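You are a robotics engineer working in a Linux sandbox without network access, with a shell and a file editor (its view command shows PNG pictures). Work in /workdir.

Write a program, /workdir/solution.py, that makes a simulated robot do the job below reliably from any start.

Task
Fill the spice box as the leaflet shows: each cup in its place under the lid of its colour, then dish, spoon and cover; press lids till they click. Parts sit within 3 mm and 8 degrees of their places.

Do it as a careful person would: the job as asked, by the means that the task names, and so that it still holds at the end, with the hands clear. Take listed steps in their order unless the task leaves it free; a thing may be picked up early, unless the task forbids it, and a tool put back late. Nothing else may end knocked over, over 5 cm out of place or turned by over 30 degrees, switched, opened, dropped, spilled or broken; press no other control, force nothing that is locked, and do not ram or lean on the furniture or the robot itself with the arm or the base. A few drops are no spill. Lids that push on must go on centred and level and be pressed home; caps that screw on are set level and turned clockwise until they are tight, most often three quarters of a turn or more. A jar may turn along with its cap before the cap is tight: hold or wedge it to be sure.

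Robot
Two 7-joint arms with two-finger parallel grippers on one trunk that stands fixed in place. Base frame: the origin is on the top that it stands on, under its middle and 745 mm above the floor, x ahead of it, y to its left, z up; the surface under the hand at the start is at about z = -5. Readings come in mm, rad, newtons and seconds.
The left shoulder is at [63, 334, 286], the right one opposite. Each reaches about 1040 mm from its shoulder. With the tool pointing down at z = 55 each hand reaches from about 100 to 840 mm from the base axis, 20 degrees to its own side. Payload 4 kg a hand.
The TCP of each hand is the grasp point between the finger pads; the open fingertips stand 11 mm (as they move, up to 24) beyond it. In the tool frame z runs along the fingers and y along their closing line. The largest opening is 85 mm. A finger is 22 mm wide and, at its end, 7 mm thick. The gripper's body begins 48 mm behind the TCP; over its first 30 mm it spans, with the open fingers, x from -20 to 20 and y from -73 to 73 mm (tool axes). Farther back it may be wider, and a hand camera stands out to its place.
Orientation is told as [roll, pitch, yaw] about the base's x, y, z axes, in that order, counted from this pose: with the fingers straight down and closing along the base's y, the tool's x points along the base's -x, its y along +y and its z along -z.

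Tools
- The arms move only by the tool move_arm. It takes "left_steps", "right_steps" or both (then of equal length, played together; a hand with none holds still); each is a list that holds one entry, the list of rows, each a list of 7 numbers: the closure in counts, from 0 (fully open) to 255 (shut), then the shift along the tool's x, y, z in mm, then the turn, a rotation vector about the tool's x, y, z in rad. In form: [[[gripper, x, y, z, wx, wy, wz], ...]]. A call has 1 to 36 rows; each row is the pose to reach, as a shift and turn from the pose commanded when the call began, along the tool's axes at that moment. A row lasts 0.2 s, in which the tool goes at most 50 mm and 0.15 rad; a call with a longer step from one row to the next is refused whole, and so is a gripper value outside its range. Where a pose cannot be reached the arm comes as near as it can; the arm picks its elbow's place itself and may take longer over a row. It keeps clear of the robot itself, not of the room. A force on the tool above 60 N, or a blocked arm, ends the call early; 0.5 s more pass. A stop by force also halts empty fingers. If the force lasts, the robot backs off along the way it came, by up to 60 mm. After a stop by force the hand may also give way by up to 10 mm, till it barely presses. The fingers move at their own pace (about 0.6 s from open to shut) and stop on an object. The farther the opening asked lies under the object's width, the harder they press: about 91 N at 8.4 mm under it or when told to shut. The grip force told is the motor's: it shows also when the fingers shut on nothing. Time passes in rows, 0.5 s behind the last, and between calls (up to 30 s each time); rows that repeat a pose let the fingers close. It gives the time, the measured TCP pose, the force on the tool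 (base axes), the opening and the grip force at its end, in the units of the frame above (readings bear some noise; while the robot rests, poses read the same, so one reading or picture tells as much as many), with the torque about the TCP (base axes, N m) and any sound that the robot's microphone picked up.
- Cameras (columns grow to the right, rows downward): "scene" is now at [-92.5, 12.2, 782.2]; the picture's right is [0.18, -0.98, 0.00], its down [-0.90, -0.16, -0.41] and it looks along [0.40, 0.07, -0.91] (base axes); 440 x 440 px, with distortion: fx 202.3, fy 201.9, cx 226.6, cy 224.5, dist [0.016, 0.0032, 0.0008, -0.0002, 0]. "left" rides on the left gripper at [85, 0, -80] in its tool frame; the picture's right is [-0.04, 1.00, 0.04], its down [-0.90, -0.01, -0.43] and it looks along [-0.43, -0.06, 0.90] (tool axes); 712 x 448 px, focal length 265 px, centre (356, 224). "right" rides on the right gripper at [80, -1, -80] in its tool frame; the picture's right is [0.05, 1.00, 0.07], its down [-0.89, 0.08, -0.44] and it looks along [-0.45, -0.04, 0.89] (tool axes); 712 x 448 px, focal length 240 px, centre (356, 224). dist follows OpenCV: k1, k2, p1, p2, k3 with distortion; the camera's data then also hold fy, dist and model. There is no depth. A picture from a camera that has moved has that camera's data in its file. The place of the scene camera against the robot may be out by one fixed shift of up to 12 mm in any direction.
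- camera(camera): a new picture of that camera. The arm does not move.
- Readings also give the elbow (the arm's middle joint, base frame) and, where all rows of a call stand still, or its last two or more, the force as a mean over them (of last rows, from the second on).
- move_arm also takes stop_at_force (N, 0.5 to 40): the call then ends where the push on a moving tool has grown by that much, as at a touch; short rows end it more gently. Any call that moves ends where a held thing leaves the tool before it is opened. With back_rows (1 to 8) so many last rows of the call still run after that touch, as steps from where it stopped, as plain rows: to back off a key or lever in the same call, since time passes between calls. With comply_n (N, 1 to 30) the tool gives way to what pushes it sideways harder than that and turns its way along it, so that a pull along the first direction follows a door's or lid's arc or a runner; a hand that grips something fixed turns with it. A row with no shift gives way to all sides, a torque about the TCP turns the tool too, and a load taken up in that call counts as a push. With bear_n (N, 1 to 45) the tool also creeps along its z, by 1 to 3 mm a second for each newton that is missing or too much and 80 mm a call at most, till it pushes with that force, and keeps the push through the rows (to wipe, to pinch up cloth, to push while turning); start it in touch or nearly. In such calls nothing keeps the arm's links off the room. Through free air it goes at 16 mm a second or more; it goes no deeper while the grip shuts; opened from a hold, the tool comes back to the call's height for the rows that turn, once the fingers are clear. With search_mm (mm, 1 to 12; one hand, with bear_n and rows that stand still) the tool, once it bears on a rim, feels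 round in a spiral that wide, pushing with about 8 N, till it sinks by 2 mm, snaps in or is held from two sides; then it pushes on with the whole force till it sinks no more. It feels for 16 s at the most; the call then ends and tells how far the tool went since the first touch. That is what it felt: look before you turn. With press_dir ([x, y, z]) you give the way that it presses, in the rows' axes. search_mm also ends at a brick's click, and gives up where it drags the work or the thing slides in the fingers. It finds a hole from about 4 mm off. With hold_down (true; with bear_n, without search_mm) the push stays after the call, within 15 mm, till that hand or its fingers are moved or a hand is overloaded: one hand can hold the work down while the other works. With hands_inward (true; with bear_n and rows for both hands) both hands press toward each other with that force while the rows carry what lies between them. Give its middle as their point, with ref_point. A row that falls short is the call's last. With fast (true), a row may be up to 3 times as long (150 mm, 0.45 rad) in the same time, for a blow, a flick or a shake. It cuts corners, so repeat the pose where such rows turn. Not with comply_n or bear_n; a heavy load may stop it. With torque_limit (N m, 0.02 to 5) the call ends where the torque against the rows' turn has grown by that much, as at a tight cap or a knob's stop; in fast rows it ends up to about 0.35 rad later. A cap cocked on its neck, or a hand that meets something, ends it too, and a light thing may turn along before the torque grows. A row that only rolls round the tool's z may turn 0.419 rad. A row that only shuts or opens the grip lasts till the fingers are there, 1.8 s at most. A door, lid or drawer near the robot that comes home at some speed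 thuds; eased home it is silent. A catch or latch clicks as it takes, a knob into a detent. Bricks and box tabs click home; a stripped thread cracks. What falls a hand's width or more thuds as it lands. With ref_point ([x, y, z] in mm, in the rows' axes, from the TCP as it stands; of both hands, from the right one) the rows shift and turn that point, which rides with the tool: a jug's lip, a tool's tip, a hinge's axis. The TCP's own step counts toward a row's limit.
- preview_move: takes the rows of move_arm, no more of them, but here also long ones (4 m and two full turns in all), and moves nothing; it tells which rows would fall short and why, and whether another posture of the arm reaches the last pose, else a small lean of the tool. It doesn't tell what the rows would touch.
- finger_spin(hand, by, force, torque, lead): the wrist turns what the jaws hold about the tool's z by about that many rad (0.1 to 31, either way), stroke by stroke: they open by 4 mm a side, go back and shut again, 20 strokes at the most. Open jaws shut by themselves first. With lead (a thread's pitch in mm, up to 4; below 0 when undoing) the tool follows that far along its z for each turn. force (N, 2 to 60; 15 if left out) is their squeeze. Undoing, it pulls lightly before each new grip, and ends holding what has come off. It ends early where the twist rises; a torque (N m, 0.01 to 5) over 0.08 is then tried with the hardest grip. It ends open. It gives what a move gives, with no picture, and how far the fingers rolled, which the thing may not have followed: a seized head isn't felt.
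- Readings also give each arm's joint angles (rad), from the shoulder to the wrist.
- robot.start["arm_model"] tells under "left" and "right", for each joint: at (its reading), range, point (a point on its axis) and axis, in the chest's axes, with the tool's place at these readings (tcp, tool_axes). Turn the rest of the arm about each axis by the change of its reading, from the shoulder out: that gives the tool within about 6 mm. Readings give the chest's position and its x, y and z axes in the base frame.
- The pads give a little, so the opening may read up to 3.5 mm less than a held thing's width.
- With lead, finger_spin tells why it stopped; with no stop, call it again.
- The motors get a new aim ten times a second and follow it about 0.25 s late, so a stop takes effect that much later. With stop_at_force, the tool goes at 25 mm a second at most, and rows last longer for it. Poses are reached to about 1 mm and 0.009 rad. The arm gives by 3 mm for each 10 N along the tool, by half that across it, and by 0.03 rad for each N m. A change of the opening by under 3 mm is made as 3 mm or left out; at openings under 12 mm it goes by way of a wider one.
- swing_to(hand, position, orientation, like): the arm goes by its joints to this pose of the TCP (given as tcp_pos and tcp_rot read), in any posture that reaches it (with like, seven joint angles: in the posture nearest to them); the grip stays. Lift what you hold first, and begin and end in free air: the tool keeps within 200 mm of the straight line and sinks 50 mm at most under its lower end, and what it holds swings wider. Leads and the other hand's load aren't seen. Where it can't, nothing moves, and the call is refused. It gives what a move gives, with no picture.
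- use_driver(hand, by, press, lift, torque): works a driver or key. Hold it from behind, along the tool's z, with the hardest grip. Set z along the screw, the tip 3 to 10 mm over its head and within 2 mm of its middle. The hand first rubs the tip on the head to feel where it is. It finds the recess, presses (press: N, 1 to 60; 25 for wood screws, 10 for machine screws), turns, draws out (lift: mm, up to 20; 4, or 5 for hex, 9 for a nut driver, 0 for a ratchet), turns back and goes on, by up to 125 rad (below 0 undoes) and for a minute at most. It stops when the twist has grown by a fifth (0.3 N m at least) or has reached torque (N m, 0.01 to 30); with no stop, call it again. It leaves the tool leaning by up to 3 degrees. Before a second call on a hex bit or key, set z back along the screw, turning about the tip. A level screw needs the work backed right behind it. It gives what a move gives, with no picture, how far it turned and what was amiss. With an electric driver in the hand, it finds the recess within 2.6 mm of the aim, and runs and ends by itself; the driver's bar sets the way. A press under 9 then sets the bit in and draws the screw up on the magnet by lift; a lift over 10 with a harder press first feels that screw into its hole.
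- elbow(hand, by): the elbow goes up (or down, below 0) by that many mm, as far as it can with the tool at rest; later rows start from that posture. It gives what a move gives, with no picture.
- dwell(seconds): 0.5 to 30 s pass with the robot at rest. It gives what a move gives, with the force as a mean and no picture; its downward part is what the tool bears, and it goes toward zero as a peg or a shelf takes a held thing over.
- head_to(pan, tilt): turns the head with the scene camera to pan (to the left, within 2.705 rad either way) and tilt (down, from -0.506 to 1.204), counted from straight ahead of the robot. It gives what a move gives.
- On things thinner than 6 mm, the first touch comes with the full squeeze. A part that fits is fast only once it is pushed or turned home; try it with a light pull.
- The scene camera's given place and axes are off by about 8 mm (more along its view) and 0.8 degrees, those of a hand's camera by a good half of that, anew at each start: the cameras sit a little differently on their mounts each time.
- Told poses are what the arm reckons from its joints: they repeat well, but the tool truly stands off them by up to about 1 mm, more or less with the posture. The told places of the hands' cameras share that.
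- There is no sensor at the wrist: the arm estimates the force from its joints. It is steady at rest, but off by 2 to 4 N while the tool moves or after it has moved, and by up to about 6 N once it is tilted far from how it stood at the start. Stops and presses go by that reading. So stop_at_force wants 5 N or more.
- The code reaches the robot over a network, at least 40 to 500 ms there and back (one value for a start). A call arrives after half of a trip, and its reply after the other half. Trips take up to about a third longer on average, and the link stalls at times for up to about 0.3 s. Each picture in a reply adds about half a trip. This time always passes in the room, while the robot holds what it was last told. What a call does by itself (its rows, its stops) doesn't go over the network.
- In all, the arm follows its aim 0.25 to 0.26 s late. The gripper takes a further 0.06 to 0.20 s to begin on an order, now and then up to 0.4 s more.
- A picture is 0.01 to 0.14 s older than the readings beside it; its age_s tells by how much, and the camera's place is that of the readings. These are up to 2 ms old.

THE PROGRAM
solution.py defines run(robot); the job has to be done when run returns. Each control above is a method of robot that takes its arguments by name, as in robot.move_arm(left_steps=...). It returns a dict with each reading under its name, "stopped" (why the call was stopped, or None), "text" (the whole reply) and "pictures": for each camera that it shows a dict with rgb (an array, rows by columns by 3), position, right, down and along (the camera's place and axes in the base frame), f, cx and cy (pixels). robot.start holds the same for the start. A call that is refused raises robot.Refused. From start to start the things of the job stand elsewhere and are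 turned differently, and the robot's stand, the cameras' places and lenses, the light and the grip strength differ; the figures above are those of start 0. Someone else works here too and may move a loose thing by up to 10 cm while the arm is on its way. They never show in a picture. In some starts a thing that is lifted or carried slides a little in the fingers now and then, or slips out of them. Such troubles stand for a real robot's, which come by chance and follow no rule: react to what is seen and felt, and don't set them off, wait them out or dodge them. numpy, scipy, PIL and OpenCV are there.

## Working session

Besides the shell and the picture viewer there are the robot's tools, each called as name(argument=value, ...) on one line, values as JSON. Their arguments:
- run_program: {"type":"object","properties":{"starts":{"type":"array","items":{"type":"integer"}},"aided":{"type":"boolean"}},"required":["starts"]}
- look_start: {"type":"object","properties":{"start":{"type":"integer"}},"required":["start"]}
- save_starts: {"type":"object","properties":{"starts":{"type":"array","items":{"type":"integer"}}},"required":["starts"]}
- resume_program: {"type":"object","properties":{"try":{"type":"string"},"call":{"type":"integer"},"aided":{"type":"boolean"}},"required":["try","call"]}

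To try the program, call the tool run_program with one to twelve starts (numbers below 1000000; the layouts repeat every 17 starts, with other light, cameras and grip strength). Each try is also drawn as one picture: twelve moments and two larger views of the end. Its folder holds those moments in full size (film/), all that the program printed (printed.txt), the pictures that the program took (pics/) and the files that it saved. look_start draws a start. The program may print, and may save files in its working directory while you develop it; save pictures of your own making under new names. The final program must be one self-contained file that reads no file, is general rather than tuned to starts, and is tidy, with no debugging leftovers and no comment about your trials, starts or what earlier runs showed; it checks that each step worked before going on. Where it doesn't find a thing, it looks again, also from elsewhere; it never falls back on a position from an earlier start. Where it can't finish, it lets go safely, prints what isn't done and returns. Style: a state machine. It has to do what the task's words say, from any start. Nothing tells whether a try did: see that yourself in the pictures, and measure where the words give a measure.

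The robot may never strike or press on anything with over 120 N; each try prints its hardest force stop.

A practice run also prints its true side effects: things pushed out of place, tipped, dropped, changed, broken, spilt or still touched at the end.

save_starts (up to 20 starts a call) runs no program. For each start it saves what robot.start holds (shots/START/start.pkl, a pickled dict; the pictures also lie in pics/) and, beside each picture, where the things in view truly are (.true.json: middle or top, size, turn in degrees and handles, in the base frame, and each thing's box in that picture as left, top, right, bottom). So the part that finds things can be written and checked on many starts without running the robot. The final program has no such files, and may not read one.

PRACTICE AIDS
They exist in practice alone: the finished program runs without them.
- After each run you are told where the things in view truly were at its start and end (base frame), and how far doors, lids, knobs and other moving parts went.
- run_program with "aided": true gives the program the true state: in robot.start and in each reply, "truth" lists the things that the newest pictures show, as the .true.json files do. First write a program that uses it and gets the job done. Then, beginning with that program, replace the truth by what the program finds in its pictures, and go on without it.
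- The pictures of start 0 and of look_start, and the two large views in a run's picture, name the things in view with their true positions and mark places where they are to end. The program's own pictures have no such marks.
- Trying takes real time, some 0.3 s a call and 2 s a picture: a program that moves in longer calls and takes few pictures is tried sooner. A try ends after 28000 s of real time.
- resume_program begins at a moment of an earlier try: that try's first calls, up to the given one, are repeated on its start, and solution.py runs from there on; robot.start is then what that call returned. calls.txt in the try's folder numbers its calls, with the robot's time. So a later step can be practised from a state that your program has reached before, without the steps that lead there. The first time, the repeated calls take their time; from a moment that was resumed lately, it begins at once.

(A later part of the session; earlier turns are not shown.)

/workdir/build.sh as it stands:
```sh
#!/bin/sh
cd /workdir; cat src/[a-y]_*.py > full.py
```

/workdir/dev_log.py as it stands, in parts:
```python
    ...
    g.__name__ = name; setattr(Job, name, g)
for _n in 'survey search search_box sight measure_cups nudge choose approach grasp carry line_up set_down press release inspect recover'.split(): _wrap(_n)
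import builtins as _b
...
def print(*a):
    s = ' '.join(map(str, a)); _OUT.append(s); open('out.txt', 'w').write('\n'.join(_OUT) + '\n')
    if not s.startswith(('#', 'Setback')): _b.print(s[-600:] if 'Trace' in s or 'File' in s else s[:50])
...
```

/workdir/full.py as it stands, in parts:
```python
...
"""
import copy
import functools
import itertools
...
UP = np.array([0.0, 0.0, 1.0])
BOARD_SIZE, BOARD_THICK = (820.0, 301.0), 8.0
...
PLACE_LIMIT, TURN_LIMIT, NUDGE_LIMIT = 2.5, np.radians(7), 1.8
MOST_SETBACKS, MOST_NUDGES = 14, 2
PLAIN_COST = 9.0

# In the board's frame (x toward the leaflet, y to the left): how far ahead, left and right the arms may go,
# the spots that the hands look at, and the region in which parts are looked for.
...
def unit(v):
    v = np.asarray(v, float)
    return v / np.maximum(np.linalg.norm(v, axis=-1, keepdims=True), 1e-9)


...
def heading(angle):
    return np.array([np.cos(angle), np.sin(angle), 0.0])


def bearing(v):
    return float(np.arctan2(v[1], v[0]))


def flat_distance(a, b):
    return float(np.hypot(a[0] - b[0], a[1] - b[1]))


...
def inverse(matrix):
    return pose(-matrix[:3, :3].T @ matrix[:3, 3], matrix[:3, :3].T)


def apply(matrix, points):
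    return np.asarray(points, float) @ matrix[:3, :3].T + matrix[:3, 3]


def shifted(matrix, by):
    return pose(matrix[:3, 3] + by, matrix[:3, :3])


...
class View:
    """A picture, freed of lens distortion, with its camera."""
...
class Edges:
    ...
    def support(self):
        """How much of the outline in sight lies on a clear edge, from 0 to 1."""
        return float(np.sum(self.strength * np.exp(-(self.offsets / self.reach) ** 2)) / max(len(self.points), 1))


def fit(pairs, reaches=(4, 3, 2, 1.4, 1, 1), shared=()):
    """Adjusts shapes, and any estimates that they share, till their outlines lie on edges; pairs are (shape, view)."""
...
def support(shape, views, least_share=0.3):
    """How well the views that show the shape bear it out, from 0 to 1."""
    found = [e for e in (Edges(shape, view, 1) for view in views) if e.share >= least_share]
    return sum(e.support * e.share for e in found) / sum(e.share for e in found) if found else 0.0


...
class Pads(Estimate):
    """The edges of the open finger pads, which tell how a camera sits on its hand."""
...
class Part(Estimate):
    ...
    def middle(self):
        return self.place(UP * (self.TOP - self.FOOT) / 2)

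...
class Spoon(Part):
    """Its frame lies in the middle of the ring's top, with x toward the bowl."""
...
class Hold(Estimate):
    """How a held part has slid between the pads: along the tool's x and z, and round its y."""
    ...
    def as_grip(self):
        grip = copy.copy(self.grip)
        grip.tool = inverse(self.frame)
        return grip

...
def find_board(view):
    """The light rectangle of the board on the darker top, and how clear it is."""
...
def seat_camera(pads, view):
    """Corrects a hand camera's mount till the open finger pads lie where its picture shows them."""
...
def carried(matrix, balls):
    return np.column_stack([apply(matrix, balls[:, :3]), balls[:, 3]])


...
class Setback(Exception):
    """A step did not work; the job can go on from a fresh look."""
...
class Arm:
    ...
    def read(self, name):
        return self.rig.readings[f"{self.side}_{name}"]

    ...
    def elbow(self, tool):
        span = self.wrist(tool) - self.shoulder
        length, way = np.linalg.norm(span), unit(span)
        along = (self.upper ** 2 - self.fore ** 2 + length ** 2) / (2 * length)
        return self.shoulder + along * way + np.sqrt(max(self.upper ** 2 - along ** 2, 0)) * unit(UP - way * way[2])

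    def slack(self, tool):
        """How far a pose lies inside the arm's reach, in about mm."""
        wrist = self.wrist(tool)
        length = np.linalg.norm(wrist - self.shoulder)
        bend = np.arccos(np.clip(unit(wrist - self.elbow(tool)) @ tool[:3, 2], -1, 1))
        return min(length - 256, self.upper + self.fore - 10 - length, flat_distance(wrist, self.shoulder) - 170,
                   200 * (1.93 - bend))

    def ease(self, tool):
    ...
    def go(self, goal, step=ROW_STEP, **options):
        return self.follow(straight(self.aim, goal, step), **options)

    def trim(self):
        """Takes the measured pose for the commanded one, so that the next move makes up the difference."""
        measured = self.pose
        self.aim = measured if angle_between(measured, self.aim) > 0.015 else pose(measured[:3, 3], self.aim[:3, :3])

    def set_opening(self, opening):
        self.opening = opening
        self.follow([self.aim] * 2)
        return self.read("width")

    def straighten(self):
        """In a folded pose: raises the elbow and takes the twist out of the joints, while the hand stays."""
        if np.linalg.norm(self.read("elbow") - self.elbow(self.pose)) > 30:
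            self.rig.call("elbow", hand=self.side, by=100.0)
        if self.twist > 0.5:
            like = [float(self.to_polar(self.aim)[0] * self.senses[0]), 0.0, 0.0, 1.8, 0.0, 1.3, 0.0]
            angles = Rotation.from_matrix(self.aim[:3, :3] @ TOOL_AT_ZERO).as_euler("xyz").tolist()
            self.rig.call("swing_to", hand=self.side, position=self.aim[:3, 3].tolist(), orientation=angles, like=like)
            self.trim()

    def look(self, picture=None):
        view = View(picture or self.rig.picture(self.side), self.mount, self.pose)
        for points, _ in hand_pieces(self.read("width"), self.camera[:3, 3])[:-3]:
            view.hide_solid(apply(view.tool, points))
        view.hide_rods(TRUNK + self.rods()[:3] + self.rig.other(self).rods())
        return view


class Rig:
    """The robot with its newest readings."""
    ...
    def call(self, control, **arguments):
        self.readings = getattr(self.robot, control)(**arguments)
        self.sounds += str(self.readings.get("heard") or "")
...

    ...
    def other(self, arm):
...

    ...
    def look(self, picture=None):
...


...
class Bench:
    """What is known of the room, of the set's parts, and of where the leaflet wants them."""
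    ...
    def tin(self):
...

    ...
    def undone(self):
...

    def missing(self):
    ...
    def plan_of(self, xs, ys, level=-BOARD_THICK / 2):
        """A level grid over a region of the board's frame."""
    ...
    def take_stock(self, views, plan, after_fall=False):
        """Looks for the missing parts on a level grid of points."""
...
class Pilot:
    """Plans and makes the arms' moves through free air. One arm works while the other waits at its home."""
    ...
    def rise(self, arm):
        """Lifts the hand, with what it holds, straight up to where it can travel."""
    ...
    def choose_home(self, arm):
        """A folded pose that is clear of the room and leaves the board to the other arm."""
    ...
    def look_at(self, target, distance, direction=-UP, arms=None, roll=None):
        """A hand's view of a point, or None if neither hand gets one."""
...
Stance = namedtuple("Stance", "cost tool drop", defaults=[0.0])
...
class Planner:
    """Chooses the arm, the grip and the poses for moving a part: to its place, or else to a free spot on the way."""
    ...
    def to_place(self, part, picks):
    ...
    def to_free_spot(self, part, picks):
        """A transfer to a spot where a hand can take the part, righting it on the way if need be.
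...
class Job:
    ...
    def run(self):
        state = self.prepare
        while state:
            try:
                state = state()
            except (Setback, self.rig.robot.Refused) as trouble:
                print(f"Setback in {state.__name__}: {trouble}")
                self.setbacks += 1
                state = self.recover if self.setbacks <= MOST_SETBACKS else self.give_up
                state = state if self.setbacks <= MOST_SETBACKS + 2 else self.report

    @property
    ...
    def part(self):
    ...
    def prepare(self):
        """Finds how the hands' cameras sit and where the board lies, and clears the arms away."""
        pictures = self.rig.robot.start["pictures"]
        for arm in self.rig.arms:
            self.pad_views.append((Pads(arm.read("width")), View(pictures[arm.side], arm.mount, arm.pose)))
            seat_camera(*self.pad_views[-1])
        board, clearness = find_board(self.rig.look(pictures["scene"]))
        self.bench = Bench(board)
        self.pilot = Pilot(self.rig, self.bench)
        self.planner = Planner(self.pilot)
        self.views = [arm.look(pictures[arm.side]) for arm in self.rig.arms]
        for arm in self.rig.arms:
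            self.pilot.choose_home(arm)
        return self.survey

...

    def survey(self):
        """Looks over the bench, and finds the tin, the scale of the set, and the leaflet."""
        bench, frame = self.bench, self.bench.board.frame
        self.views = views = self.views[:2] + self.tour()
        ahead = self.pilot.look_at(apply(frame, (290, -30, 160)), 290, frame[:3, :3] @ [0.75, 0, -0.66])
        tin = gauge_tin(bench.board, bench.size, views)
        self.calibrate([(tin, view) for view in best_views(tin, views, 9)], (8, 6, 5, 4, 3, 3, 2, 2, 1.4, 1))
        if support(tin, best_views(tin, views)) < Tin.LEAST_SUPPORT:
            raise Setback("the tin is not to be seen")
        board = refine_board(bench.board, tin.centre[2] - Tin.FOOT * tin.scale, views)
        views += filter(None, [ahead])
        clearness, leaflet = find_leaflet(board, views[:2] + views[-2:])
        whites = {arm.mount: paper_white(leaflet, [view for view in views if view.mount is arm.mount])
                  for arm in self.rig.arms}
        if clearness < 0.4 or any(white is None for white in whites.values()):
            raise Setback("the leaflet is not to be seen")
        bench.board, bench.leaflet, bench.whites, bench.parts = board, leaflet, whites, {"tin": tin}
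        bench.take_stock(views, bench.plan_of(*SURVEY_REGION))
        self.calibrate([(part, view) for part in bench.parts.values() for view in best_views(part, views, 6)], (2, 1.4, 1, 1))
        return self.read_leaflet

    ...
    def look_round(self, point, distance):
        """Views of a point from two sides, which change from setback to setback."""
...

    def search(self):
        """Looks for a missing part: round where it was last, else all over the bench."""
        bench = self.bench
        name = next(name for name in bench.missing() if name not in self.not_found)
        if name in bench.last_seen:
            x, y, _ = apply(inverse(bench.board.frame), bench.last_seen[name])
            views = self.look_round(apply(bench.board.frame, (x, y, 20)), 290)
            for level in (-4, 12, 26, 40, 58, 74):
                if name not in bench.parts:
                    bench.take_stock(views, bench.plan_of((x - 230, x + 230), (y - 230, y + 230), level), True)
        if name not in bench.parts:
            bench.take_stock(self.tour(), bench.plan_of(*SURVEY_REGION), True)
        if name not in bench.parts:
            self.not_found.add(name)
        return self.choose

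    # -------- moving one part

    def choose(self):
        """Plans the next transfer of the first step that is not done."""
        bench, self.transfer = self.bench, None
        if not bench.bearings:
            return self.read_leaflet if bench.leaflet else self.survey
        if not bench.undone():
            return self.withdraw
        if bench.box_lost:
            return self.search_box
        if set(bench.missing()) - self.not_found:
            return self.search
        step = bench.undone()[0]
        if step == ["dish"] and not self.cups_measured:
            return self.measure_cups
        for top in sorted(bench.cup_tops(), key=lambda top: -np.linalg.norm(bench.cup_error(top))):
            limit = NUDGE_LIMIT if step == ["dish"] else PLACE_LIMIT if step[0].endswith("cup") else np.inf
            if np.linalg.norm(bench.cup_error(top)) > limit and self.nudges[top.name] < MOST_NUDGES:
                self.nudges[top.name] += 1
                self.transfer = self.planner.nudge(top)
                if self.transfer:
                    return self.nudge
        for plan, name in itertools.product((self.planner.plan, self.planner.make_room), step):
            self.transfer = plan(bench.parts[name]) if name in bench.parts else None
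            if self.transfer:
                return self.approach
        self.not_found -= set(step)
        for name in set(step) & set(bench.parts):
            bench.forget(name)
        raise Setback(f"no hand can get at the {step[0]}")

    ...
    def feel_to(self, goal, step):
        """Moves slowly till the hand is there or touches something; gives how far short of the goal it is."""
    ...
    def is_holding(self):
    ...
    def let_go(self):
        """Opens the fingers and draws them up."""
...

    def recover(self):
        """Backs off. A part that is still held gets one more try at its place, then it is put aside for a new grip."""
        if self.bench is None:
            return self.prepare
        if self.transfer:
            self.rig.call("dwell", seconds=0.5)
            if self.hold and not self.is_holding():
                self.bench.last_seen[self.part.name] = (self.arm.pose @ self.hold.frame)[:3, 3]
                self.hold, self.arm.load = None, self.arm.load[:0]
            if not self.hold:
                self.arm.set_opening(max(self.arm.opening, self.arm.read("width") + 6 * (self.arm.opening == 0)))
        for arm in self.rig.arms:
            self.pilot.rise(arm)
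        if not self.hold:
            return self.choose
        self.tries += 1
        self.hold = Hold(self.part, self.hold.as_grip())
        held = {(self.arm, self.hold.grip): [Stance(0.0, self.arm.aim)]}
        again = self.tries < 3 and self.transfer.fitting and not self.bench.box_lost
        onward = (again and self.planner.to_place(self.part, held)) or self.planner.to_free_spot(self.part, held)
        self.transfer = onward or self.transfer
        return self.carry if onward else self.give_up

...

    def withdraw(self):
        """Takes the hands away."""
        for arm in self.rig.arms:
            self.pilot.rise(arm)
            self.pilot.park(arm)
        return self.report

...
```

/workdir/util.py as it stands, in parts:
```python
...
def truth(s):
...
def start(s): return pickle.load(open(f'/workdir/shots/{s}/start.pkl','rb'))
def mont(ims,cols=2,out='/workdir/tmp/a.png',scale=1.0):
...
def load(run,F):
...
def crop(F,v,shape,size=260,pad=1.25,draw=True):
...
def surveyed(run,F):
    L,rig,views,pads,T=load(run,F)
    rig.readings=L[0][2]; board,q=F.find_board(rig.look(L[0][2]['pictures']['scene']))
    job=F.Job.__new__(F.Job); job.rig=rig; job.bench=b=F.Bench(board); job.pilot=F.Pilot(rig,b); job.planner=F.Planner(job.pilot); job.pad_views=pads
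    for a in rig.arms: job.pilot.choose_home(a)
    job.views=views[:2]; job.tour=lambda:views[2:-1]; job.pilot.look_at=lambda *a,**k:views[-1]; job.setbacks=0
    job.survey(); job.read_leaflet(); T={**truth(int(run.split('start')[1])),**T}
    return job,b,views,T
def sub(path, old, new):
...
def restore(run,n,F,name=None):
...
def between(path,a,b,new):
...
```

View /workdir/runs/018_start0/film.png

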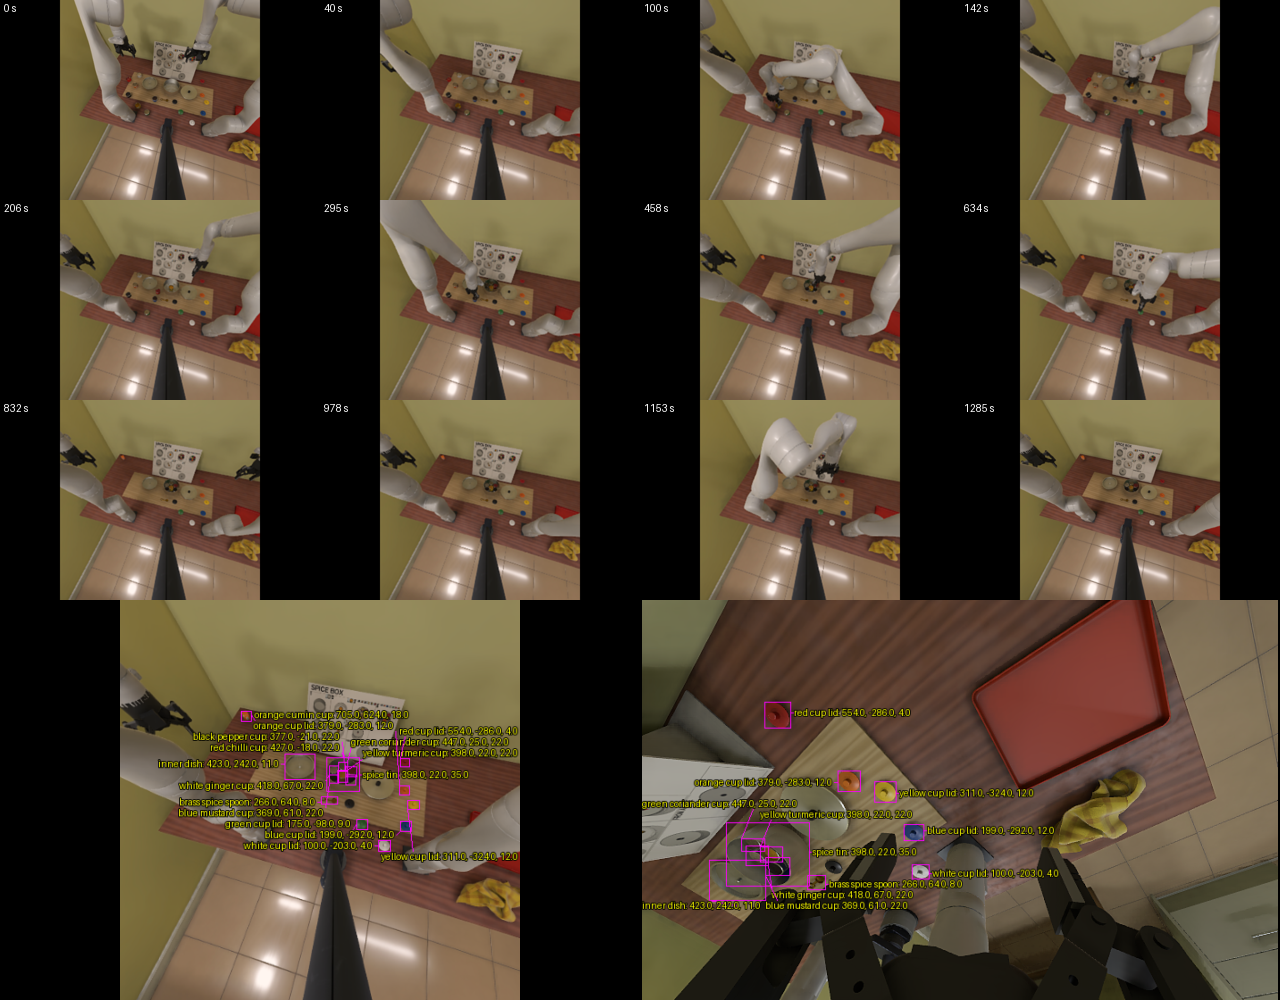

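```bash
cd /workdir && cat > tmp/e1.py <<'EOF'
from util import *
sub('src/g_arm.py','''        bend = np.arccos(np.clip(unit(wrist - self.elbow(tool)) @ tool[:3, 2], -1, 1))
        return min(length - 256, self.upper + self.fore - 10 - length, flat_distance(wrist, self.shoulder) - 170,
                   200 * (1.93 - bend))
''','''        fore, outward = unit(wrist - self.elbow(tool)), heading(bearing(wrist - self.shoulder))
        bend = np.arccos(np.clip(fore @ tool[:3, 2], -1, 1))
        droop = (outward * fore[2] - UP * (fore @ outward)) @ tool[:3, 2]
        return min(length - 256, self.upper + self.fore - 10 - length, flat_distance(wrist, self.shoulder) - 170,
                   200 * (1.93 - bend), 200 * (droop - 0.1))
''')
sub('src/g_arm.py','''            self.rig.call("swing_to", hand=self.side, position=self.aim[:3, 3].tolist(), orientation=angles, like=like)
            self.trim()
''','''            with contextlib.suppress(self.rig.robot.Refused):
                self.rig.call("swing_to", hand=self.side, position=self.aim[:3, 3].tolist(), orientation=angles,
                              like=like)
            self.trim()
''')
sub('src/a_head.py','import copy\n','import contextlib\nimport copy\n')
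between('src/a_head.py',"# In the board's frame",None,'''# In the board's frame (x toward the leaflet, y to the left): how far ahead, left and right the arms may go;
# the spots that the hands look at and the region that they show; the same for a part that has rolled away.
WORK_ZONE = (350, 670, 900)
SURVEY_SPOTS = ((80, 380), (-200, 360), (-210, 110), (-210, -130), (-190, -370), (120, -360))
SURVEY_REGION = ((-420, 340), (-600, 600))
OUTER_SPOTS = ((240, 380), (220, 540), (-20, 560), (-300, 560), (240, -400), (220, -720), (-50, -640), (-330, -600))
OUTER_REGION = ((-450, 400), (-1000, 700))
''')
K='src/k_job.py'
sub(K,'''                state = self.recover if self.setbacks <= MOST_SETBACKS else self.give_up
                state = state if self.setbacks <= MOST_SETBACKS + 2 else self.report
''','''                state = self.recover if self.setbacks < MOST_SETBACKS + 2 * MOST_TRIES else self.report
''')
sub('src/a_head.py','MOST_SETBACKS, MOST_NUDGES = 14, 2','MOST_SETBACKS, MOST_TRIES, MOST_NUDGES = 14, 5, 2')
between(K,'''        pictures = self.rig.robot.start["pictures"]''','''    def survey(self)''','''        board, clearness = find_board(self.rig.look())
        if clearness < 0.3:
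            self.rig.call("head_to", pan=(0.0, 0.5, -0.5)[self.setbacks % 3], tilt=1.0)
            raise Setback("the board is not to be seen")
        self.bench = Bench(board)
        self.pilot = Pilot(self.rig, self.bench)
        self.planner = Planner(self.pilot)
        for arm in self.rig.arms:
            picture = self.rig.robot.start["pictures"][arm.side]
            self.pad_views.append((Pads(arm.read("width")), View(picture, arm.mount, arm.pose)))
            seat_camera(*self.pad_views[-1])
            self.views.append(arm.look(picture))
            self.pilot.choose_home(arm)
        return self.survey

    def tour(self, spots):
        """Views from above of these spots of the board's frame, and of the board's middle."""
        frame, views = self.bench.board.frame, []
        for arm in self.rig.arms:
            for spot in apply(frame, [(x, y, 0) for x, y in spots]):
                if flat_distance(spot, arm.shoulder) < flat_distance(spot, self.rig.other(arm).shoulder):
                    views.append(self.pilot.look_at(spot, 330, arms=[arm]))
            for roll, y in ((-1.3, 90), (1.3, -90)):
                views.append(self.pilot.look_at(apply(frame, (20, y, 30)), 300, arms=[arm], roll=roll))
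        return [view for view in views if view]

''')
sub(K,'self.views[:2] + self.tour()','self.views[:2] + self.tour(SURVEY_SPOTS)')
between(K,'    def search(self):','    # -------- moving one part','''    def sought(self):
        return [name for name in self.bench.missing() if name not in self.not_found]

    def search(self):
        """Looks for the missing parts round where they were last: on the top, then on what stands there."""
        bench = self.bench
        for name in self.sought():
            if name in bench.last_seen and name not in bench.parts:
                x, y, _ = apply(inverse(bench.board.frame), bench.last_seen[name])
                views = self.look_round(apply(bench.board.frame, (x, y, 20)), 290)
                for level in (-4, 12, 26, 40, 58, 74):
                    if views and name not in bench.parts:
                        bench.take_stock(views, bench.plan_of((x - 230, x + 230), (y - 230, y + 230), level), True)
        return self.search_widely if self.sought() else self.choose

    def search_widely(self):
        """Looks for the missing parts all over the bench, then along its ends."""
        views = []
        for spots, region in ((SURVEY_SPOTS, SURVEY_REGION), (OUTER_SPOTS, OUTER_REGION)):
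            views += self.tour(spots)
            self.bench.take_stock(views, self.bench.plan_of(*region), True)
            if not self.sought():
                return self.choose
        self.not_found = set(self.bench.missing())
        self.setbacks += 3
        raise Setback(f"not to be seen: {', '.join(self.bench.missing())}")

''')
between(K,'''        if not bench.bearings:
            return self.read_leaflet''','''        step = bench.undone()[0]''','''        if not bench.undone() or self.setbacks > MOST_SETBACKS:
            return self.withdraw
        if not bench.bearings:
            return self.read_leaflet if bench.leaflet else self.survey
        if bench.box_lost:
            return self.search_box
        if self.sought():
            return self.search
''')
sub(K,'''        self.setbacks += 1
        return self.choose if self.setbacks <= MOST_SETBACKS else self.give_up
''','''        self.setbacks += 1
        return self.choose
''')
between(K,'    def recover(self):','    def withdraw(self):','''    def lose_hold(self):
        self.bench.last_seen[self.part.name] = (self.arm.pose @ self.hold.frame)[:3, 3]
        self.hold, self.arm.load = None, self.arm.load[:0]

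    def recover(self):
        """Finds out whether the hand still holds its part, and backs off."""
        if self.bench is None:
            return self.prepare
        if self.transfer:
            self.rig.call("dwell", seconds=0.5)
            if self.hold and not self.is_holding():
                self.lose_hold()
            if not self.hold:
                self.arm.set_opening(max(self.arm.opening, self.arm.read("width") + 6 * (self.arm.opening == 0)))
        for arm in self.rig.arms:
            self.pilot.rise(arm)
        return self.rethink if self.hold else self.choose

    def rethink(self):
        """A part that is still held gets two more tries at its place; then it is put aside for a new grip."""
        self.tries += 1
        self.hold = Hold(self.part, self.hold.as_grip())
        held = {(self.arm, self.hold.grip): [Stance(0.0, self.arm.aim)]}
        again = self.tries < 3 and self.transfer.fitting and not self.bench.box_lost
        onward = (again and self.planner.to_place(self.part, held)) or self.planner.to_free_spot(self.part, held)
        if not onward or self.tries > MOST_TRIES:
            return self.lay_down
        self.transfer = onward
        return self.carry

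    def lay_down(self):
        """Lowers what is held till it rests, and lets go."""
        lowest = carried(self.arm.aim, self.arm.load)[:, 2].min()
        self.feel_to(shifted(self.arm.aim, UP * (self.bench.board.values[2] - BOARD_THICK - 3 - lowest)), 3)
        self.lose_hold()
        self.let_go()
        return self.choose

''')
sub('util.py',"job.tour=lambda:views[2:-1]","job.tour=lambda s:views[2:-1]")
EOF
PYTHONPATH=. python tmp/e1.py && sh build.sh && cat full.py dev_log.py > solution.py && python - <<'EOF'
from util import *
import full as F, types
R=[]
for s in range(0,37,2):
    st=start(s); rig=F.Rig(types.SimpleNamespace(start=st)); R.append(round(F.find_board(rig.look(st['pictures']['scene']))[1],2))
print(R)
EOF
sed -i 's/survey search search_box/survey search search_widely rethink lay_down search_box/' dev_log.py; cat full.py dev_log.py > solution.py
```

```text
Traceback (most recent call last):
  File "/workdir/tmp/e1.py", line 1, in <module>
    from util import *
  File "/workdir/util.py", line 1, in <module>
    import pickle,json,numpy as np,cv2
ModuleNotFoundError: No module named 'cv2'
```

```bash
cd /workdir && python - < tmp/e1.py && sh build.sh && cat full.py dev_log.py > solution.py && python - <<'EOF'
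from util import *
import full as F, types
R=[]
for s in range(0,37,2):
    st=start(s); rig=F.Rig(types.SimpleNamespace(start=st)); R.append(round(F.find_board(rig.look(st['pictures']['scene']))[1],2))
print(R)
EOF
grep -n "_wrap(_n)" dev_log.py; cat t15.py
```

```text
[0.83, 0.87, 0.69, 0.6, 0.75, 0.71, 0.85, 0.48, 0.79, 0.74, 0.51, 0.78, 0.7, 0.6, 0.79, 0.87, 0.55, 0.85, 0.87]
57:for _n in 'survey search search_widely rethink lay_down search_box sight measure_cups nudge choose approach grasp carry line_up set_down press release inspect recover'.split(): _wrap(_n)
from util import *
import full as F,time,sys
from full import *
for run in sys.argv[1:] or RUNS:
    L,rig,views,pads,T=load(run,F); s=T['spice tin']['size'][0]/162; t0=time.time()
    rig.readings=L[0][2]; board,q=find_board(rig.look(L[0][2]['pictures']['scene']))
    job=Job.__new__(Job); job.rig=rig; job.bench=b=Bench(board); job.pilot=Pilot(rig,b); job.planner=Planner(job.pilot); job.pad_views=pads
    for a in rig.arms: job.pilot.choose_home(a)
    job.views=views[:2]; job.tour=lambda:views[2:-1]; job.pilot.look_at=lambda *a,**k:views[-1]
    job.survey(); job.read_leaflet(); t1=time.time(); T={**truth(int(run.split('start')[1])),**T}; err=[]; txt=''
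    for n,t in T.items():
        K,c=true_centre(F,n,t,s)
        if K:
            p=b.parts.get(short(n))
            if p is None: txt+=f' MISSING {short(n)} {apply(inverse(b.board.frame),c).round()}'; continue
            e=(p.place([29.5,0,1.2]) if K is Spoon else p.place([0,0,(p.TOP-p.FOOT)/2]))-t['centre']; err.append(e)
            if np.linalg.norm(e)>2.5: txt+=f' {short(n)} {e.round(1)}'
    pl=''
    for n in sum(b.steps()[:2],[]):
        if n in b.parts:
            tr=job.planner.plan(b.parts[n]); pl+=' -' if not tr else f' {tr.arm.side[0]}{"" if tr.fitting else "R"}{round(tr.grip.risk,1) or ""}({tr.cost:.0f})'
    print(run,b.board.values[4:].round(),round(t1-t0),round(time.time()-t1),np.median(np.abs(err),0).round(1),txt,'|',pl)
```

run_program(starts=[1,2,3,4,6,8], aided=true)

```text
start 1: the program ran to its end; ended at 886 s after 475 calls; force stops 0; side effects: none; picture: runs/021_start1/film.png
truly, at the start (base frame, mm): spice tin middle [367.0, 121.0, 45.0], turned 98.0 degrees; yellow turmeric cup middle [264.0, 229.0, 26.0], turned 17.0 degrees; red chilli cup middle [436.0, 537.0, 23.0], turned 80.0 degrees; green coriander cup middle [170.0, 340.0, 18.0], turned -148.0 degrees; white ginger cup middle [240.0, 292.0, 26.0], turned 173.0 degrees; blue mustard cup middle [343.0, 462.0, 26.0], turned 60.0 degrees; orange cumin cup middle [123.0, 443.0, 18.0], turned -56.0 degrees; black pepper cup middle [525.0, 493.0, 24.0], turned -54.0 degrees; inner dish middle [398.0, 327.0, 16.0], turned 101.0 degrees; brass spice spoon middle [227.0, 131.0, 13.0], turned -96.0 degrees; yellow cup lid middle [236.0, -28.0, 18.0], turned 14.0 degrees; red cup lid middle [503.0, -234.0, 17.0], turned -124.0 degrees; green cup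 lid middle [401.0, -231.0, 18.0], turned -114.0 degrees; white cup lid middle [203.0, -194.0, 18.0], turned -175.0 degrees; blue cup lid middle [319.0, -283.0, 15.0], turned 82.0 degrees; orange cup lid middle [143.0, -3.0, 11.0], turned -54.0 degrees
truly, at the end (base frame, mm): spice tin middle [417.0, 150.0, 45.0], turned 98.0 degrees; inner dish middle [417.0, 151.0, 75.0], turned 68.0 degrees; brass spice spoon middle [391.0, 136.0, 76.0], turned -152.0 degrees; spice tin cover middle [417.0, 150.0, 89.0], turned 114.0 degrees; red tray middle [241.0, -579.0, 10.0], turned -86.0 degrees; yellow towel middle [26.0, -540.0, 20.0], its own corners [[47.0, -650.0, 1.0], [97.0, -595.0, 14.0], [-27.0, -414.0, 1.0], [54.0, -615.0, 43.0]], 18% lying open
The spice box is filled and closed.

start 2: the program ran to its end; ended at 1108 s after 523 calls; force stops 0; side effects: none; picture: runs/021_start2/film.png
truly, at the start (base frame, mm): spice tin middle [351.0, -11.0, 37.0], turned -89.0 degrees; yellow turmeric cup middle [11.0, 182.0, 11.0], turned -143.0 degrees; red chilli cup middle [351.0, 394.0, 19.0], turned -18.0 degrees; green coriander cup middle [254.0, 256.0, 19.0], turned -119.0 degrees; white ginger cup middle [217.0, 71.0, 19.0], turned 43.0 degrees; blue mustard cup middle [305.0, 316.0, 19.0], turned -179.0 degrees; orange cumin cup middle [475.0, 337.0, 19.0], turned 13.0 degrees; black pepper cup middle [255.0, 137.0, 19.0], turned -144.0 degrees; inner dish middle [394.0, 172.0, 11.0], turned 79.0 degrees; brass spice spoon middle [221.0, -4.0, 7.0], turned 80.0 degrees; yellow cup lid middle [200.0, -247.0, 12.0], turned -177.0 degrees; red cup lid middle [553.0, -325.0, 4.0], turned -138.0 degrees; green cup lid middle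 [224.0, -370.0, 12.0], turned 86.0 degrees; white cup lid middle [333.0, -354.0, 12.0], turned 128.0 degrees; blue cup lid middle [242.0, -103.0, 12.0], turned 42.0 degrees; orange cup lid middle [114.0, -139.0, 4.0], turned 152.0 degrees
truly, at the end (base frame, mm): spice tin middle [351.0, -11.0, 37.0], turned -89.0 degrees; inner dish middle [351.0, -11.0, 66.0], turned 73.0 degrees; brass spice spoon middle [226.0, -4.0, 7.0], turned 77.0 degrees; spice tin cover middle [362.0, -191.0, 17.0], turned 41.0 degrees; red tray middle [191.0, -678.0, 4.0], turned -84.0 degrees
Not fitted: spoon, cover.

start 3: the program ran to its end; ended at 711 s after 399 calls; force stops 0; side effects: none; picture: runs/021_start3/film.png
truly, at the start (base frame, mm): spice tin middle [406.0, -255.0, 42.0], turned -66.0 degrees; yellow turmeric cup middle [180.0, 12.0, 23.0], turned -49.0 degrees; red chilli cup middle [383.0, 145.0, 23.0], turned -144.0 degrees; green coriander cup middle [139.0, -190.0, 16.0], turned 101.0 degrees; white ginger cup middle [287.0, 29.0, 23.0], turned 37.0 degrees; blue mustard cup middle [190.0, 109.0, 23.0], turned 70.0 degrees; orange cumin cup middle [242.0, -198.0, 23.0], turned 116.0 degrees; black pepper cup middle [470.0, 77.0, 23.0], turned -69.0 degrees; inner dish middle [388.0, -60.0, 14.0], turned -48.0 degrees; brass spice spoon middle [258.0, -304.0, 10.0], turned 89.0 degrees; yellow cup lid middle [270.0, -401.0, 16.0], turned -29.0 degrees; red cup lid middle [519.0, -695.0, 15.0], turned 57.0 degrees; blue cup lid middle [382.0, -623.0, 16.0], turned 67.0 degrees; orange cup lid middle [448.0, -636.0, 16.0], turned 11.0 degrees; black cup lid middle [147.0, -665.0, 8.0], turned 5.0 degrees; spice tin cover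 middle [408.0, -479.0, 21.0], turned -88.0 degrees
truly, at the end (base frame, mm): spice tin middle [406.0, -254.0, 42.0], turned -66.0 degrees; inner dish middle [407.0, -254.0, 73.0], turned -78.0 degrees; brass spice spoon middle [382.0, -272.0, 74.0], turned -143.0 degrees; spice tin cover middle [406.0, -254.0, 87.0], turned -51.0 degrees
The spice box is filled and closed.

start 4: the program ran to its end; ended at 1135 s after 521 calls; force stops 0; side effects: none; picture: runs/021_start4/film.png
truly, at the start (base frame, mm): spice tin middle [370.0, -83.0, 31.0], turned -86.0 degrees; yellow turmeric cup middle [132.0, 107.0, 6.0], turned 123.0 degrees; red chilli cup middle [365.0, 334.0, 11.0], turned -106.0 degrees; green coriander cup middle [230.0, 182.0, 14.0], turned -67.0 degrees; white ginger cup middle [274.0, 328.0, 11.0], turned -164.0 degrees; blue mustard cup middle [133.0, -251.0, 6.0], turned 170.0 degrees; orange cumin cup middle [141.0, 189.0, 9.0], turned -77.0 degrees; black pepper cup middle [449.0, 333.0, 12.0], turned -44.0 degrees; inner dish middle [363.0, 87.0, 6.0], turned 50.0 degrees; brass spice spoon middle [238.0, -63.0, 3.0], turned -62.0 degrees; yellow cup lid middle [328.0, -504.0, 4.0], turned -172.0 degrees; red cup lid middle [500.0, -515.0, 0.0], turned 163.0 degrees; green cup lid middle [242.0, -168.0, 7.0], turned -160.0 degrees; white cup lid middle [235.0, -265.0, 7.0], turned 56.0 degrees; blue cup lid middle [217.0, -465.0, 7.0], turned 80.0 degrees; orange cup lid middle [381.0, -401.0, 7.0], turned 81.0 degrees
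truly, at the end (base frame, mm): spice tin middle [370.0, -84.0, 31.0], turned -86.0 degrees; inner dish middle [370.0, -84.0, 58.0], turned 39.0 degrees; brass spice spoon middle [240.0, -62.0, 3.0], turned -62.0 degrees; spice tin cover middle [388.0, -264.0, 12.0], turned 106.0 degrees; red tray middle [303.0, -760.0, 0.0], turned -101.0 degrees; yellow towel middle [60.0, -780.0, 11.0], its own corners [[90.0, -887.0, -9.0], [135.0, -829.0, 5.0], [-4.0, -658.0, -9.0], [94.0, -852.0, 33.0]], 18% lying open
Not fitted: spoon, cover.

start 6: the program ran to its end; ended at 854 s after 470 calls; force stops 0; side effects: none; picture: runs/021_start6/film.png
truly, at the start (base frame, mm): spice tin middle [366.0, -162.0, 38.0], turned -89.0 degrees; yellow turmeric cup middle [247.0, -35.0, 21.0], turned -106.0 degrees; red chilli cup middle [409.0, 259.0, 21.0], turned -8.0 degrees; green coriander cup middle [53.0, 127.0, 13.0], turned -176.0 degrees; white ginger cup middle [520.0, 203.0, 18.0], turned -156.0 degrees; blue mustard cup middle [241.0, 282.0, 21.0], turned -29.0 degrees; orange cumin cup middle [95.0, 39.0, 13.0], turned 95.0 degrees; black pepper cup middle [480.0, 280.0, 21.0], turned 151.0 degrees; inner dish middle [391.0, 44.0, 13.0], turned 152.0 degrees; brass spice spoon middle [242.0, -102.0, 10.0], turned 140.0 degrees; yellow cup lid middle [264.0, -480.0, 14.0], turned 34.0 degrees; red cup lid middle [420.0, -572.0, 12.0], turned -20.0 degrees; green cup lid middle [105.0, -235.0, 7.0], turned 20.0 degrees; blue cup lid middle [236.0, -191.0, 14.0], turned 179.0 degrees; orange cup lid middle [337.0, -534.0, 14.0], turned 170.0 degrees; black cup lid middle [182.0, -457.0, 14.0], turned 105.0 degrees
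truly, at the end (base frame, mm): spice tin middle [366.0, -163.0, 38.0], turned -88.0 degrees; inner dish middle [365.0, -163.0, 66.0], turned 132.0 degrees; brass spice spoon middle [340.0, -177.0, 66.0], turned -152.0 degrees; spice tin cover middle [366.0, -163.0, 78.0], turned -51.0 degrees; yellow towel middle [-23.0, -786.0, 18.0], its own corners [[-6.0, -896.0, -2.0], [46.0, -844.0, 12.0], [-71.0, -657.0, -2.0], [2.0, -862.0, 40.0]], 18% lying open; red tray middle [226.0, -809.0, 7.0], turned -119.0 degrees
The spice box is filled and closed.

start 8: the program ran to its end; ended at 896 s after 458 calls; force stops 0; side effects: none; picture: runs/021_start8/film.png
truly, at the start (base frame, mm): spice tin middle [411.0, 93.0, 38.0], turned -96.0 degrees; yellow turmeric cup middle [188.0, 340.0, 20.0], turned -17.0 degrees; red chilli cup middle [464.0, 533.0, 16.0], turned -31.0 degrees; green coriander cup middle [135.0, 200.0, 12.0], turned 160.0 degrees; white ginger cup middle [227.0, 160.0, 20.0], turned -102.0 degrees; blue mustard cup middle [339.0, 420.0, 20.0], turned -82.0 degrees; orange cumin cup middle [232.0, 441.0, 20.0], turned -171.0 degrees; black pepper cup middle [546.0, 433.0, 12.0], turned -143.0 degrees; inner dish middle [382.0, 299.0, 11.0], turned -89.0 degrees; brass spice spoon middle [255.0, 55.0, 8.0], turned 32.0 degrees; yellow cup lid middle [274.0, -56.0, 13.0], turned -125.0 degrees; red cup lid middle [555.0, -225.0, 10.0], turned -173.0 degrees; green cup lid middle [356.0, -255.0, 13.0], turned -29.0 degrees; white cup lid middle [184.0, -137.0, 5.0], turned -127.0 degrees; blue cup lid middle [445.0, -303.0, 13.0], turned 170.0 degrees; orange cup lid middle [169.0, -40.0, 5.0], turned 59.0 degrees
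truly, at the end (base frame, mm): spice tin middle [411.0, 94.0, 38.0], turned -96.0 degrees; spice tin cover middle [411.0, 94.0, 80.0], turned 6.0 degrees; yellow towel middle [118.0, -613.0, 15.0], its own corners [[153.0, -719.0, -4.0], [196.0, -658.0, 9.0], [49.0, -494.0, -4.0], [156.0, -683.0, 38.0]], 18% lying open; red tray middle [391.0, -631.0, 5.0], turned -79.0 degrees
The spice box is filled and closed.
```

```bash
cd /workdir && for s in 1 3 6 8; do echo "== $s"; grep -E "Setback|RELAY|nudge|measure" runs/021_start$s/out.txt | cut -c1-170; done; for s in 2 4; do echo "== $s"; grep -E "Setback|RELAY|nudge|measure" runs/021_start$s/out.txt | head -8 | cut -c1-170; grep -A14 -m1 "choose spoon" runs/021_start$s/out.txt | cut -c1-150; done
```

```text
== 1
Setback in sight: the box is no longer where it was
#95 201s choose green cup right risk 1.6 w 53.3 drop 0 cost 13.7 RELAY
#161 334s choose orange cup left risk 4.4 w 53.3 drop 0 cost 16.4 RELAY
#375 723s measure_cups yel[0.2 0.9] red[ 0.6 -1.1] gre[ 1.  -1.8] whi[-2.3 -0.3] blu[-0.9 -0.3] ora[0.2 1. ] bla[1.  2.3]
#381 748s nudge yel[0.2 0.9] red[ 0.6 -1.1] gre[ 1.  -1.8] whi[-2.3 -0.3] blu[-0.9 -0.3] ora[0.2 1. ] bla[0. 0.]
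#394 766s measure_cups yel[0.2 0.8] red[ 0.6 -1.1] gre[ 0.9 -1.8] whi[-2.4 -0.3] blu[-1.  -0.3] ora[0.4 0.9] bla[0.  0.5]
#403 783s nudge yel[0.2 0.8] red[ 0.6 -1.1] gre[ 0.9 -1.8] whi[0. 0.] blu[-1.  -0.3] ora[0.4 0.9] bla[0.  0.5]
#413 790s measure_cups yel[0.3 0.9] red[ 1.  -0.8] gre[ 0.9 -1.4] whi[-0.   0.4] blu[-1.2 -0.6] ora[0.4 0.6] bla[0.3 0.3]
== 3
#206 396s choose green lid right risk 4.0 w 16.1 drop 0 cost 22.7 RELAY
#319 587s measure_cups yel[-1.   0.5] red[ 0.6 -0.8] gre[-1.3 -1.7] whi[-0.1 -0. ] blu[-1.   1.2] ora[-0.4 -0.8] bla[ 0.9 -0.1]
#325 606s nudge yel[-1.   0.5] red[ 0.6 -0.8] gre[0. 0.] whi[-0.1 -0. ] blu[-1.   1.2] ora[-0.4 -0.8] bla[ 0.9 -0.1]
#336 615s measure_cups yel[-1.1  0.6] red[ 0.4 -1.1] gre[ 0.2 -0. ] whi[ 0.2 -0.1] blu[-0.7  1.3] ora[-0.6 -0.5] bla[ 0.8 -0. ]
== 6
Setback in approach: the green cup is no longer where it was
#152 308s choose orange cup right risk 3.2 w 47.9 drop 0 cost 16.7 RELAY
#262 510s choose white lid right risk 4.0 w 14.4 drop 0 cost 14.1 RELAY
#338 634s choose black lid right risk 2.8 w 14.4 drop 0 cost 14.0 RELAY
#374 706s measure_cups yel[ 0.3 -0.9] red[ 0.6 -0.8] gre[-0.1  0.2] whi[0.5 0.7] blu[1.6 0.4] ora[ 0.2 -0.5] bla[ 0.4 -1.4]
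Setback in grasp: the fingers met something on their way to the spoon
Setback in approach: the spoon lies a little differently
Setback in choose: no hand can get at the spoon
== 8
Setback in approach: the right arm finds no way to the yellow cup
Setback in carry: the right arm was stopped on its way: stopped in row 9 (right hand): the held thing left the tool; the commanded pose is now the measured one
#163 351s choose orange cup left risk 1.6 w 50.6 drop 0 cost 23.2 RELAY
#177 381s choose orange cup left risk 1.6 w 50.6 drop 0 cost 11.4 RELAY
#376 765s measure_cups yel[-0.2  1.5] red[-0.8  0.7] gre[0.5 0.7] whi[1.4 0.9] blu[-0.8  1.6] ora[ 0.6 -0.5] bla[ 0.7 -0.4]
#384 781s nudge yel[-0.2  1.5] red[-0.8  0.7] gre[0.5 0.7] whi[1.4 0.9] blu[0. 0.] ora[ 0.6 -0.5] bla[ 0.7 -0.4]
#394 792s measure_cups yel[-0.1  1.5] red[-0.8  0.8] gre[0.5 0.8] whi[1.4 0.8] blu[1.1 0.5] ora[ 0.6 -0.7] bla[ 0.7 -0.4]
== 2
Setback in grasp: the fingers shut to 0.0 mm on the yellow cup
#71 172s choose yellow cup right risk 3.2 w 49.9 drop 0 cost 17.2 RELAY
#335 730s choose black lid left risk 2.8 w 15.0 drop 0 cost 12.5 RELAY
Setback in sight: the black lid has slid in the fingers
#374 816s measure_cups yel[-0.2 -0.1] red[ 0.4 -0.8] gre[-0.6  0.9] whi[-1.  -0.6] blu[0.5 1.4] ora[-0.8 -0.6] bla[-0.3  1.2]
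Setback in choose: no hand can get at the spoon
Setback in choose: no hand can get at the spoon
#409 867s choose spoon right risk 0.8 w 8.0 drop 0 cost 12.3 RELAY
#409 867s choose spoon right risk 0.8 w 8.0 drop 0 cost 12.3 RELAY
#409 875s approach err[ 0.4 -0.1  0.1] tilt 0/0 sup 0.34
#413 882s grasp width 0.0 f 42.1
Setback in grasp: the fingers shut to 0.0 mm on the spoon
#416 888s recover 
#419 888s choose 
#419 902s search s 0.998 n 18
#426 902s choose 
Setback in choose: no hand can get at the spoon
#426 902s recover 
#426 902s choose 
#426 926s search s 0.998 n 18
#436 926s choose spoon left risk 0.8 w 8.0 drop 0 cost 13.5 RELAY
#436 940s approach err[ 1.2 -0.1  0.1] tilt 0/0 sup 0.56
Setback in approach: the spoon lies a little differently
== 4
#96 232s choose white cup right risk 1.6 w 47.5 drop 0 cost 12.4 RELAY
#125 296s choose blue cup left risk 1.6 w 47.5 drop 0 cost 15.2 RELAY
Setback in carry: the right arm was stopped on its way: stopped in row 8 (right hand): the held thing left the tool; the commanded pose is now the measured one
#352 779s measure_cups yel[-0.8 -1. ] red[0.1 0.1] gre[0.3 0.3] whi[-1.1 -1. ] blu[-0.5  0.6] ora[-1.5  0.1] bla[-1.2 -0.9]
Setback in grasp: the fingers shut to 0.0 mm on the spoon
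Setback in approach: the spoon lies a little differently
Setback in choose: no hand can get at the spoon
Setback in approach: the spoon lies a little differently
#375 808s choose spoon right risk 0.0 w 7.6 drop 0 cost 6.1 
#375 813s approach err[ 0.4 -0.1  0.3] tilt 11/0 sup 0.47
#378 820s grasp width 0.0 f 42.0
Setback in grasp: the fingers shut to 0.0 mm on the spoon
#381 826s recover 
#384 826s choose 
#384 838s search s 0.949 n 18
#391 838s choose spoon left risk 0.0 w 7.6 drop 0 cost 5.2 
#391 855s approach err[ -2.8   7.3 -18.8] tilt 18/0 sup 0.60
Setback in approach: the spoon lies a little differently
#398 860s recover 
#401 860s choose 
Setback in choose: no hand can get at the spoon
#401 860s recover 
#401 860s choose 
```

```bash
cd /workdir && python tl.py 021_start4 376 386; echo; python tl.py 021_start2 411 418; echo; for s in 1 3 6 8; do grep -A4 "choose spoon" runs/021_start$s/out.txt | cut -c1-150; done; grep -A4 "choose spoon" runs/019_start15/out.txt | cut -c1-150; cat show.py
```

```text
377 813.1 r 15 [ 199.   -64.4 -106.7   72.4] [247.7, -54.3, 82.8] [0.5, 1.2, -1.0] 17.7  
379 815.7 r 5 [199.   -1.5   1.9  40.3] [244.5, -58.6, 42.3] [-1.1, 0.3, -1.5] 17.7  
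380 818.5 r 8 [199.    0.2   0.1  19.5] [241.4, -58.9, 24.7] [-1.3, 1.7, 0.2] 17.7  stopped in row 8 (right hand): the force on the tool changed by as much as was asked; the commanded pose now lies on the row's line, as far along as the tool got
381 820.0 r 2 [255.   0.   0.   0.] [241.3, -58.8, 25.5] [-2.0, 1.0, 1.1] 0.0  
383 822.9 r 2 [237.   0.   0.   0.] [241.6, -58.5, 25.9] [0.1, 2.3, 5.3] 6.0  
384 825.7 r 9 [237.    2.8 -16.4 -82.9] [241.8, -59.6, 109.3] [-0.1, 3.2, -1.8] 6.0  

411 874.0 r 18 [198.   20.5  45.9 112.7] [214.4, -6.1, 117.6] [-0.1, -2.9, -0.2] 19.2  
412 875.4 r 3 [198.    1.2  -4.3  30.7] [213.8, -4.9, 87.0] [0.4, -2.5, 1.1] 19.2  
414 878.0 r 5 [198.   -0.2  -1.1  39.8] [216.9, -5.6, 47.5] [0.4, -1.4, 0.4] 19.2  
415 880.4 r 8 [198.   -0.2  -0.3  20.2] [217.7, -6.0, 27.8] [-1.3, -1.6, 0.6] 19.2  
416 881.9 r 2 [255.   0.   0.   0.] [218.7, -5.7, 29.3] [-1.5, -2.0, 5.2] 0.0  

#434 814s choose spoon right risk 0.0 w 8.5 drop 0 cost 5.8 
#434 826s approach err[ 0.9 -0.4 -0.6] tilt 0/0 sup 0.33
#440 835s grasp width 8.3 f 93.6
#446 838s sight hold [-1.2  0.5  1.3] q 0.69 held err[-1.5 -1.1 -2. ] tilt 1/0 tin err[ 0.7 -0.7  0.1] tilt 0/0
#448 844s set_down dz [ 0.5  0.3 -0.4] F [-0.4, -0.7, 3.9] snap
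#357 639s choose spoon left risk 0.0 w 8.6 drop 0 cost 7.0 
#357 652s approach err[-0.2  1.5  0.2] tilt 0/0 sup 0.45
#363 658s grasp width 8.4 f 51.8
#370 664s sight hold [ 0.2 -0.2  0.5] q 0.79 held err[-1.3 -0.4 -0.7] tilt 1/1 tin err[0.1 0.7 0.6] tilt 0/0
#372 670s set_down dz [ 0.  -0.1  0.2] F [-0.2, -0.1, 4.6] snap
#397 730s choose spoon right risk 0.0 w 7.7 drop 0 cost 4.6 
#397 734s approach err[-1.9  1.1 -4.3] tilt 1/0 sup 0.71
#400 738s grasp width 18.0 f 0.1
Setback in grasp: the fingers met something on their way to the spoon
#402 742s recover 
--
#412 752s choose spoon right risk 0.0 w 7.7 drop 0 cost 7.8 
#412 761s approach err[-2.5  1.8 -6.8] tilt 3/0 sup 0.74
Setback in approach: the spoon lies a little differently
#416 765s recover 
#419 765s choose 
--
#427 780s choose spoon left risk 0.0 w 7.7 drop 0 cost 7.7 
#427 798s approach err[ 1.2 -1.   0.2] tilt 0/0 sup 0.49
#435 804s grasp width 7.6 f 44.9
#441 808s sight hold [0.3 0.6 0.2] q 0.56 held err[ 1.3  0.7 -0.1] tilt 0/0 tin err[-0.1 -0.3  1.3] tilt 0/0
#443 813s set_down dz [ 0.5 -0.6 -1. ] F [1.8, -0.8, 3.6] snap
#416 819s choose spoon left risk 0.0 w 8.1 drop 0 cost 5.0 
#416 825s approach err[ 0.4 -0.4 -1.9] tilt 0/0 sup 0.49
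#420 833s grasp width 8.0 f 84.7
#427 842s sight hold [0.4 0.3 1.4] q 0.78 held err[-2.2 -1.2 -1.2] tilt 1/1 tin err[-1.2 -0.6  0.5] tilt 0/0
#429 848s set_down dz [ 0.4  0.1 -0.1] F [-1.9, -0.3, 3.9] snap
#367 712s choose spoon left risk 0.0 w 8.5 drop 0 
#367 722s approach err[0.2 0.4 0.9] tilt 0/0 sup 0.41
#372 730s grasp width 8.4 f 71.7
#379 736s sight hold [0.3 0.3 1.7] q 0.69 held err[-1.  -0.2  0.5] tilt 2/1 tin err[ 0.2 -0.2  0.9] tilt 0/0
#381 742s set_down dz [ 0.5 -0.2  0.3] F [3.6, -0.4, 3.5] snap
from util import *
import sys
ims=[]
for a in sys.argv[1:]:
    if 'start' in a: L=pickle.load(open(f'/workdir/runs/{a}/log.pkl','rb')); continue
    i=int(a)
    while not L[i][2].get('pictures'): i+=1
    p=list(L[i][2]['pictures'].values())[0]; im=cv2.imdecode(p['rgb'],-1)[...,::-1][20:400,136:576].copy(); cv2.putText(im,str(i),(4,16),0,.6,(0,255,255),2); ims.append(im)
mont(ims,min(3,len(ims)))
```

```bash
cd /workdir && cat > t20.py <<'EOF'
from util import *
import full as F,sys
ims=[]
for run,n in (('021_start4',375),('021_start4',391),('021_start6',397),('021_start6',412),('021_start2',409),('021_start1',434)):
    job,b,view,L=restore(run,n,F,'approach'); v=view(n+1); t=v.truth['spoon']; s=b.tin.scale; yaw=np.radians(t['turn'])
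    p=F.Spoon(b.size,np.array(t['centre'])-F.heading(yaw)*29.5*s,yaw); p.values[2]=b.board.values[2]+3.6*s; p.frame=p.frame; p.spread[2:5]=0
    F.fit([(p,v)],(2,1.4,1,1)); print(run,n,F.support(p,[v]),t['centre'],t['size'],b.board.values[2])
    ims+=[crop(F,v,p,310,1.3,False),crop(F,v,p,310,1.3)]
mont(ims,4)
EOF
python t20.py
```

```text
Traceback (most recent call last):
  File "/workdir/t20.py", line 5, in <module>
    job,b,view,L=restore(run,n,F,'approach'); v=view(n+1); t=v.truth['spoon']; s=b.tin.scale; yaw=np.radians(t['turn'])
                                                                                                             ~^^^^^^^^
KeyError: 'turn'
```

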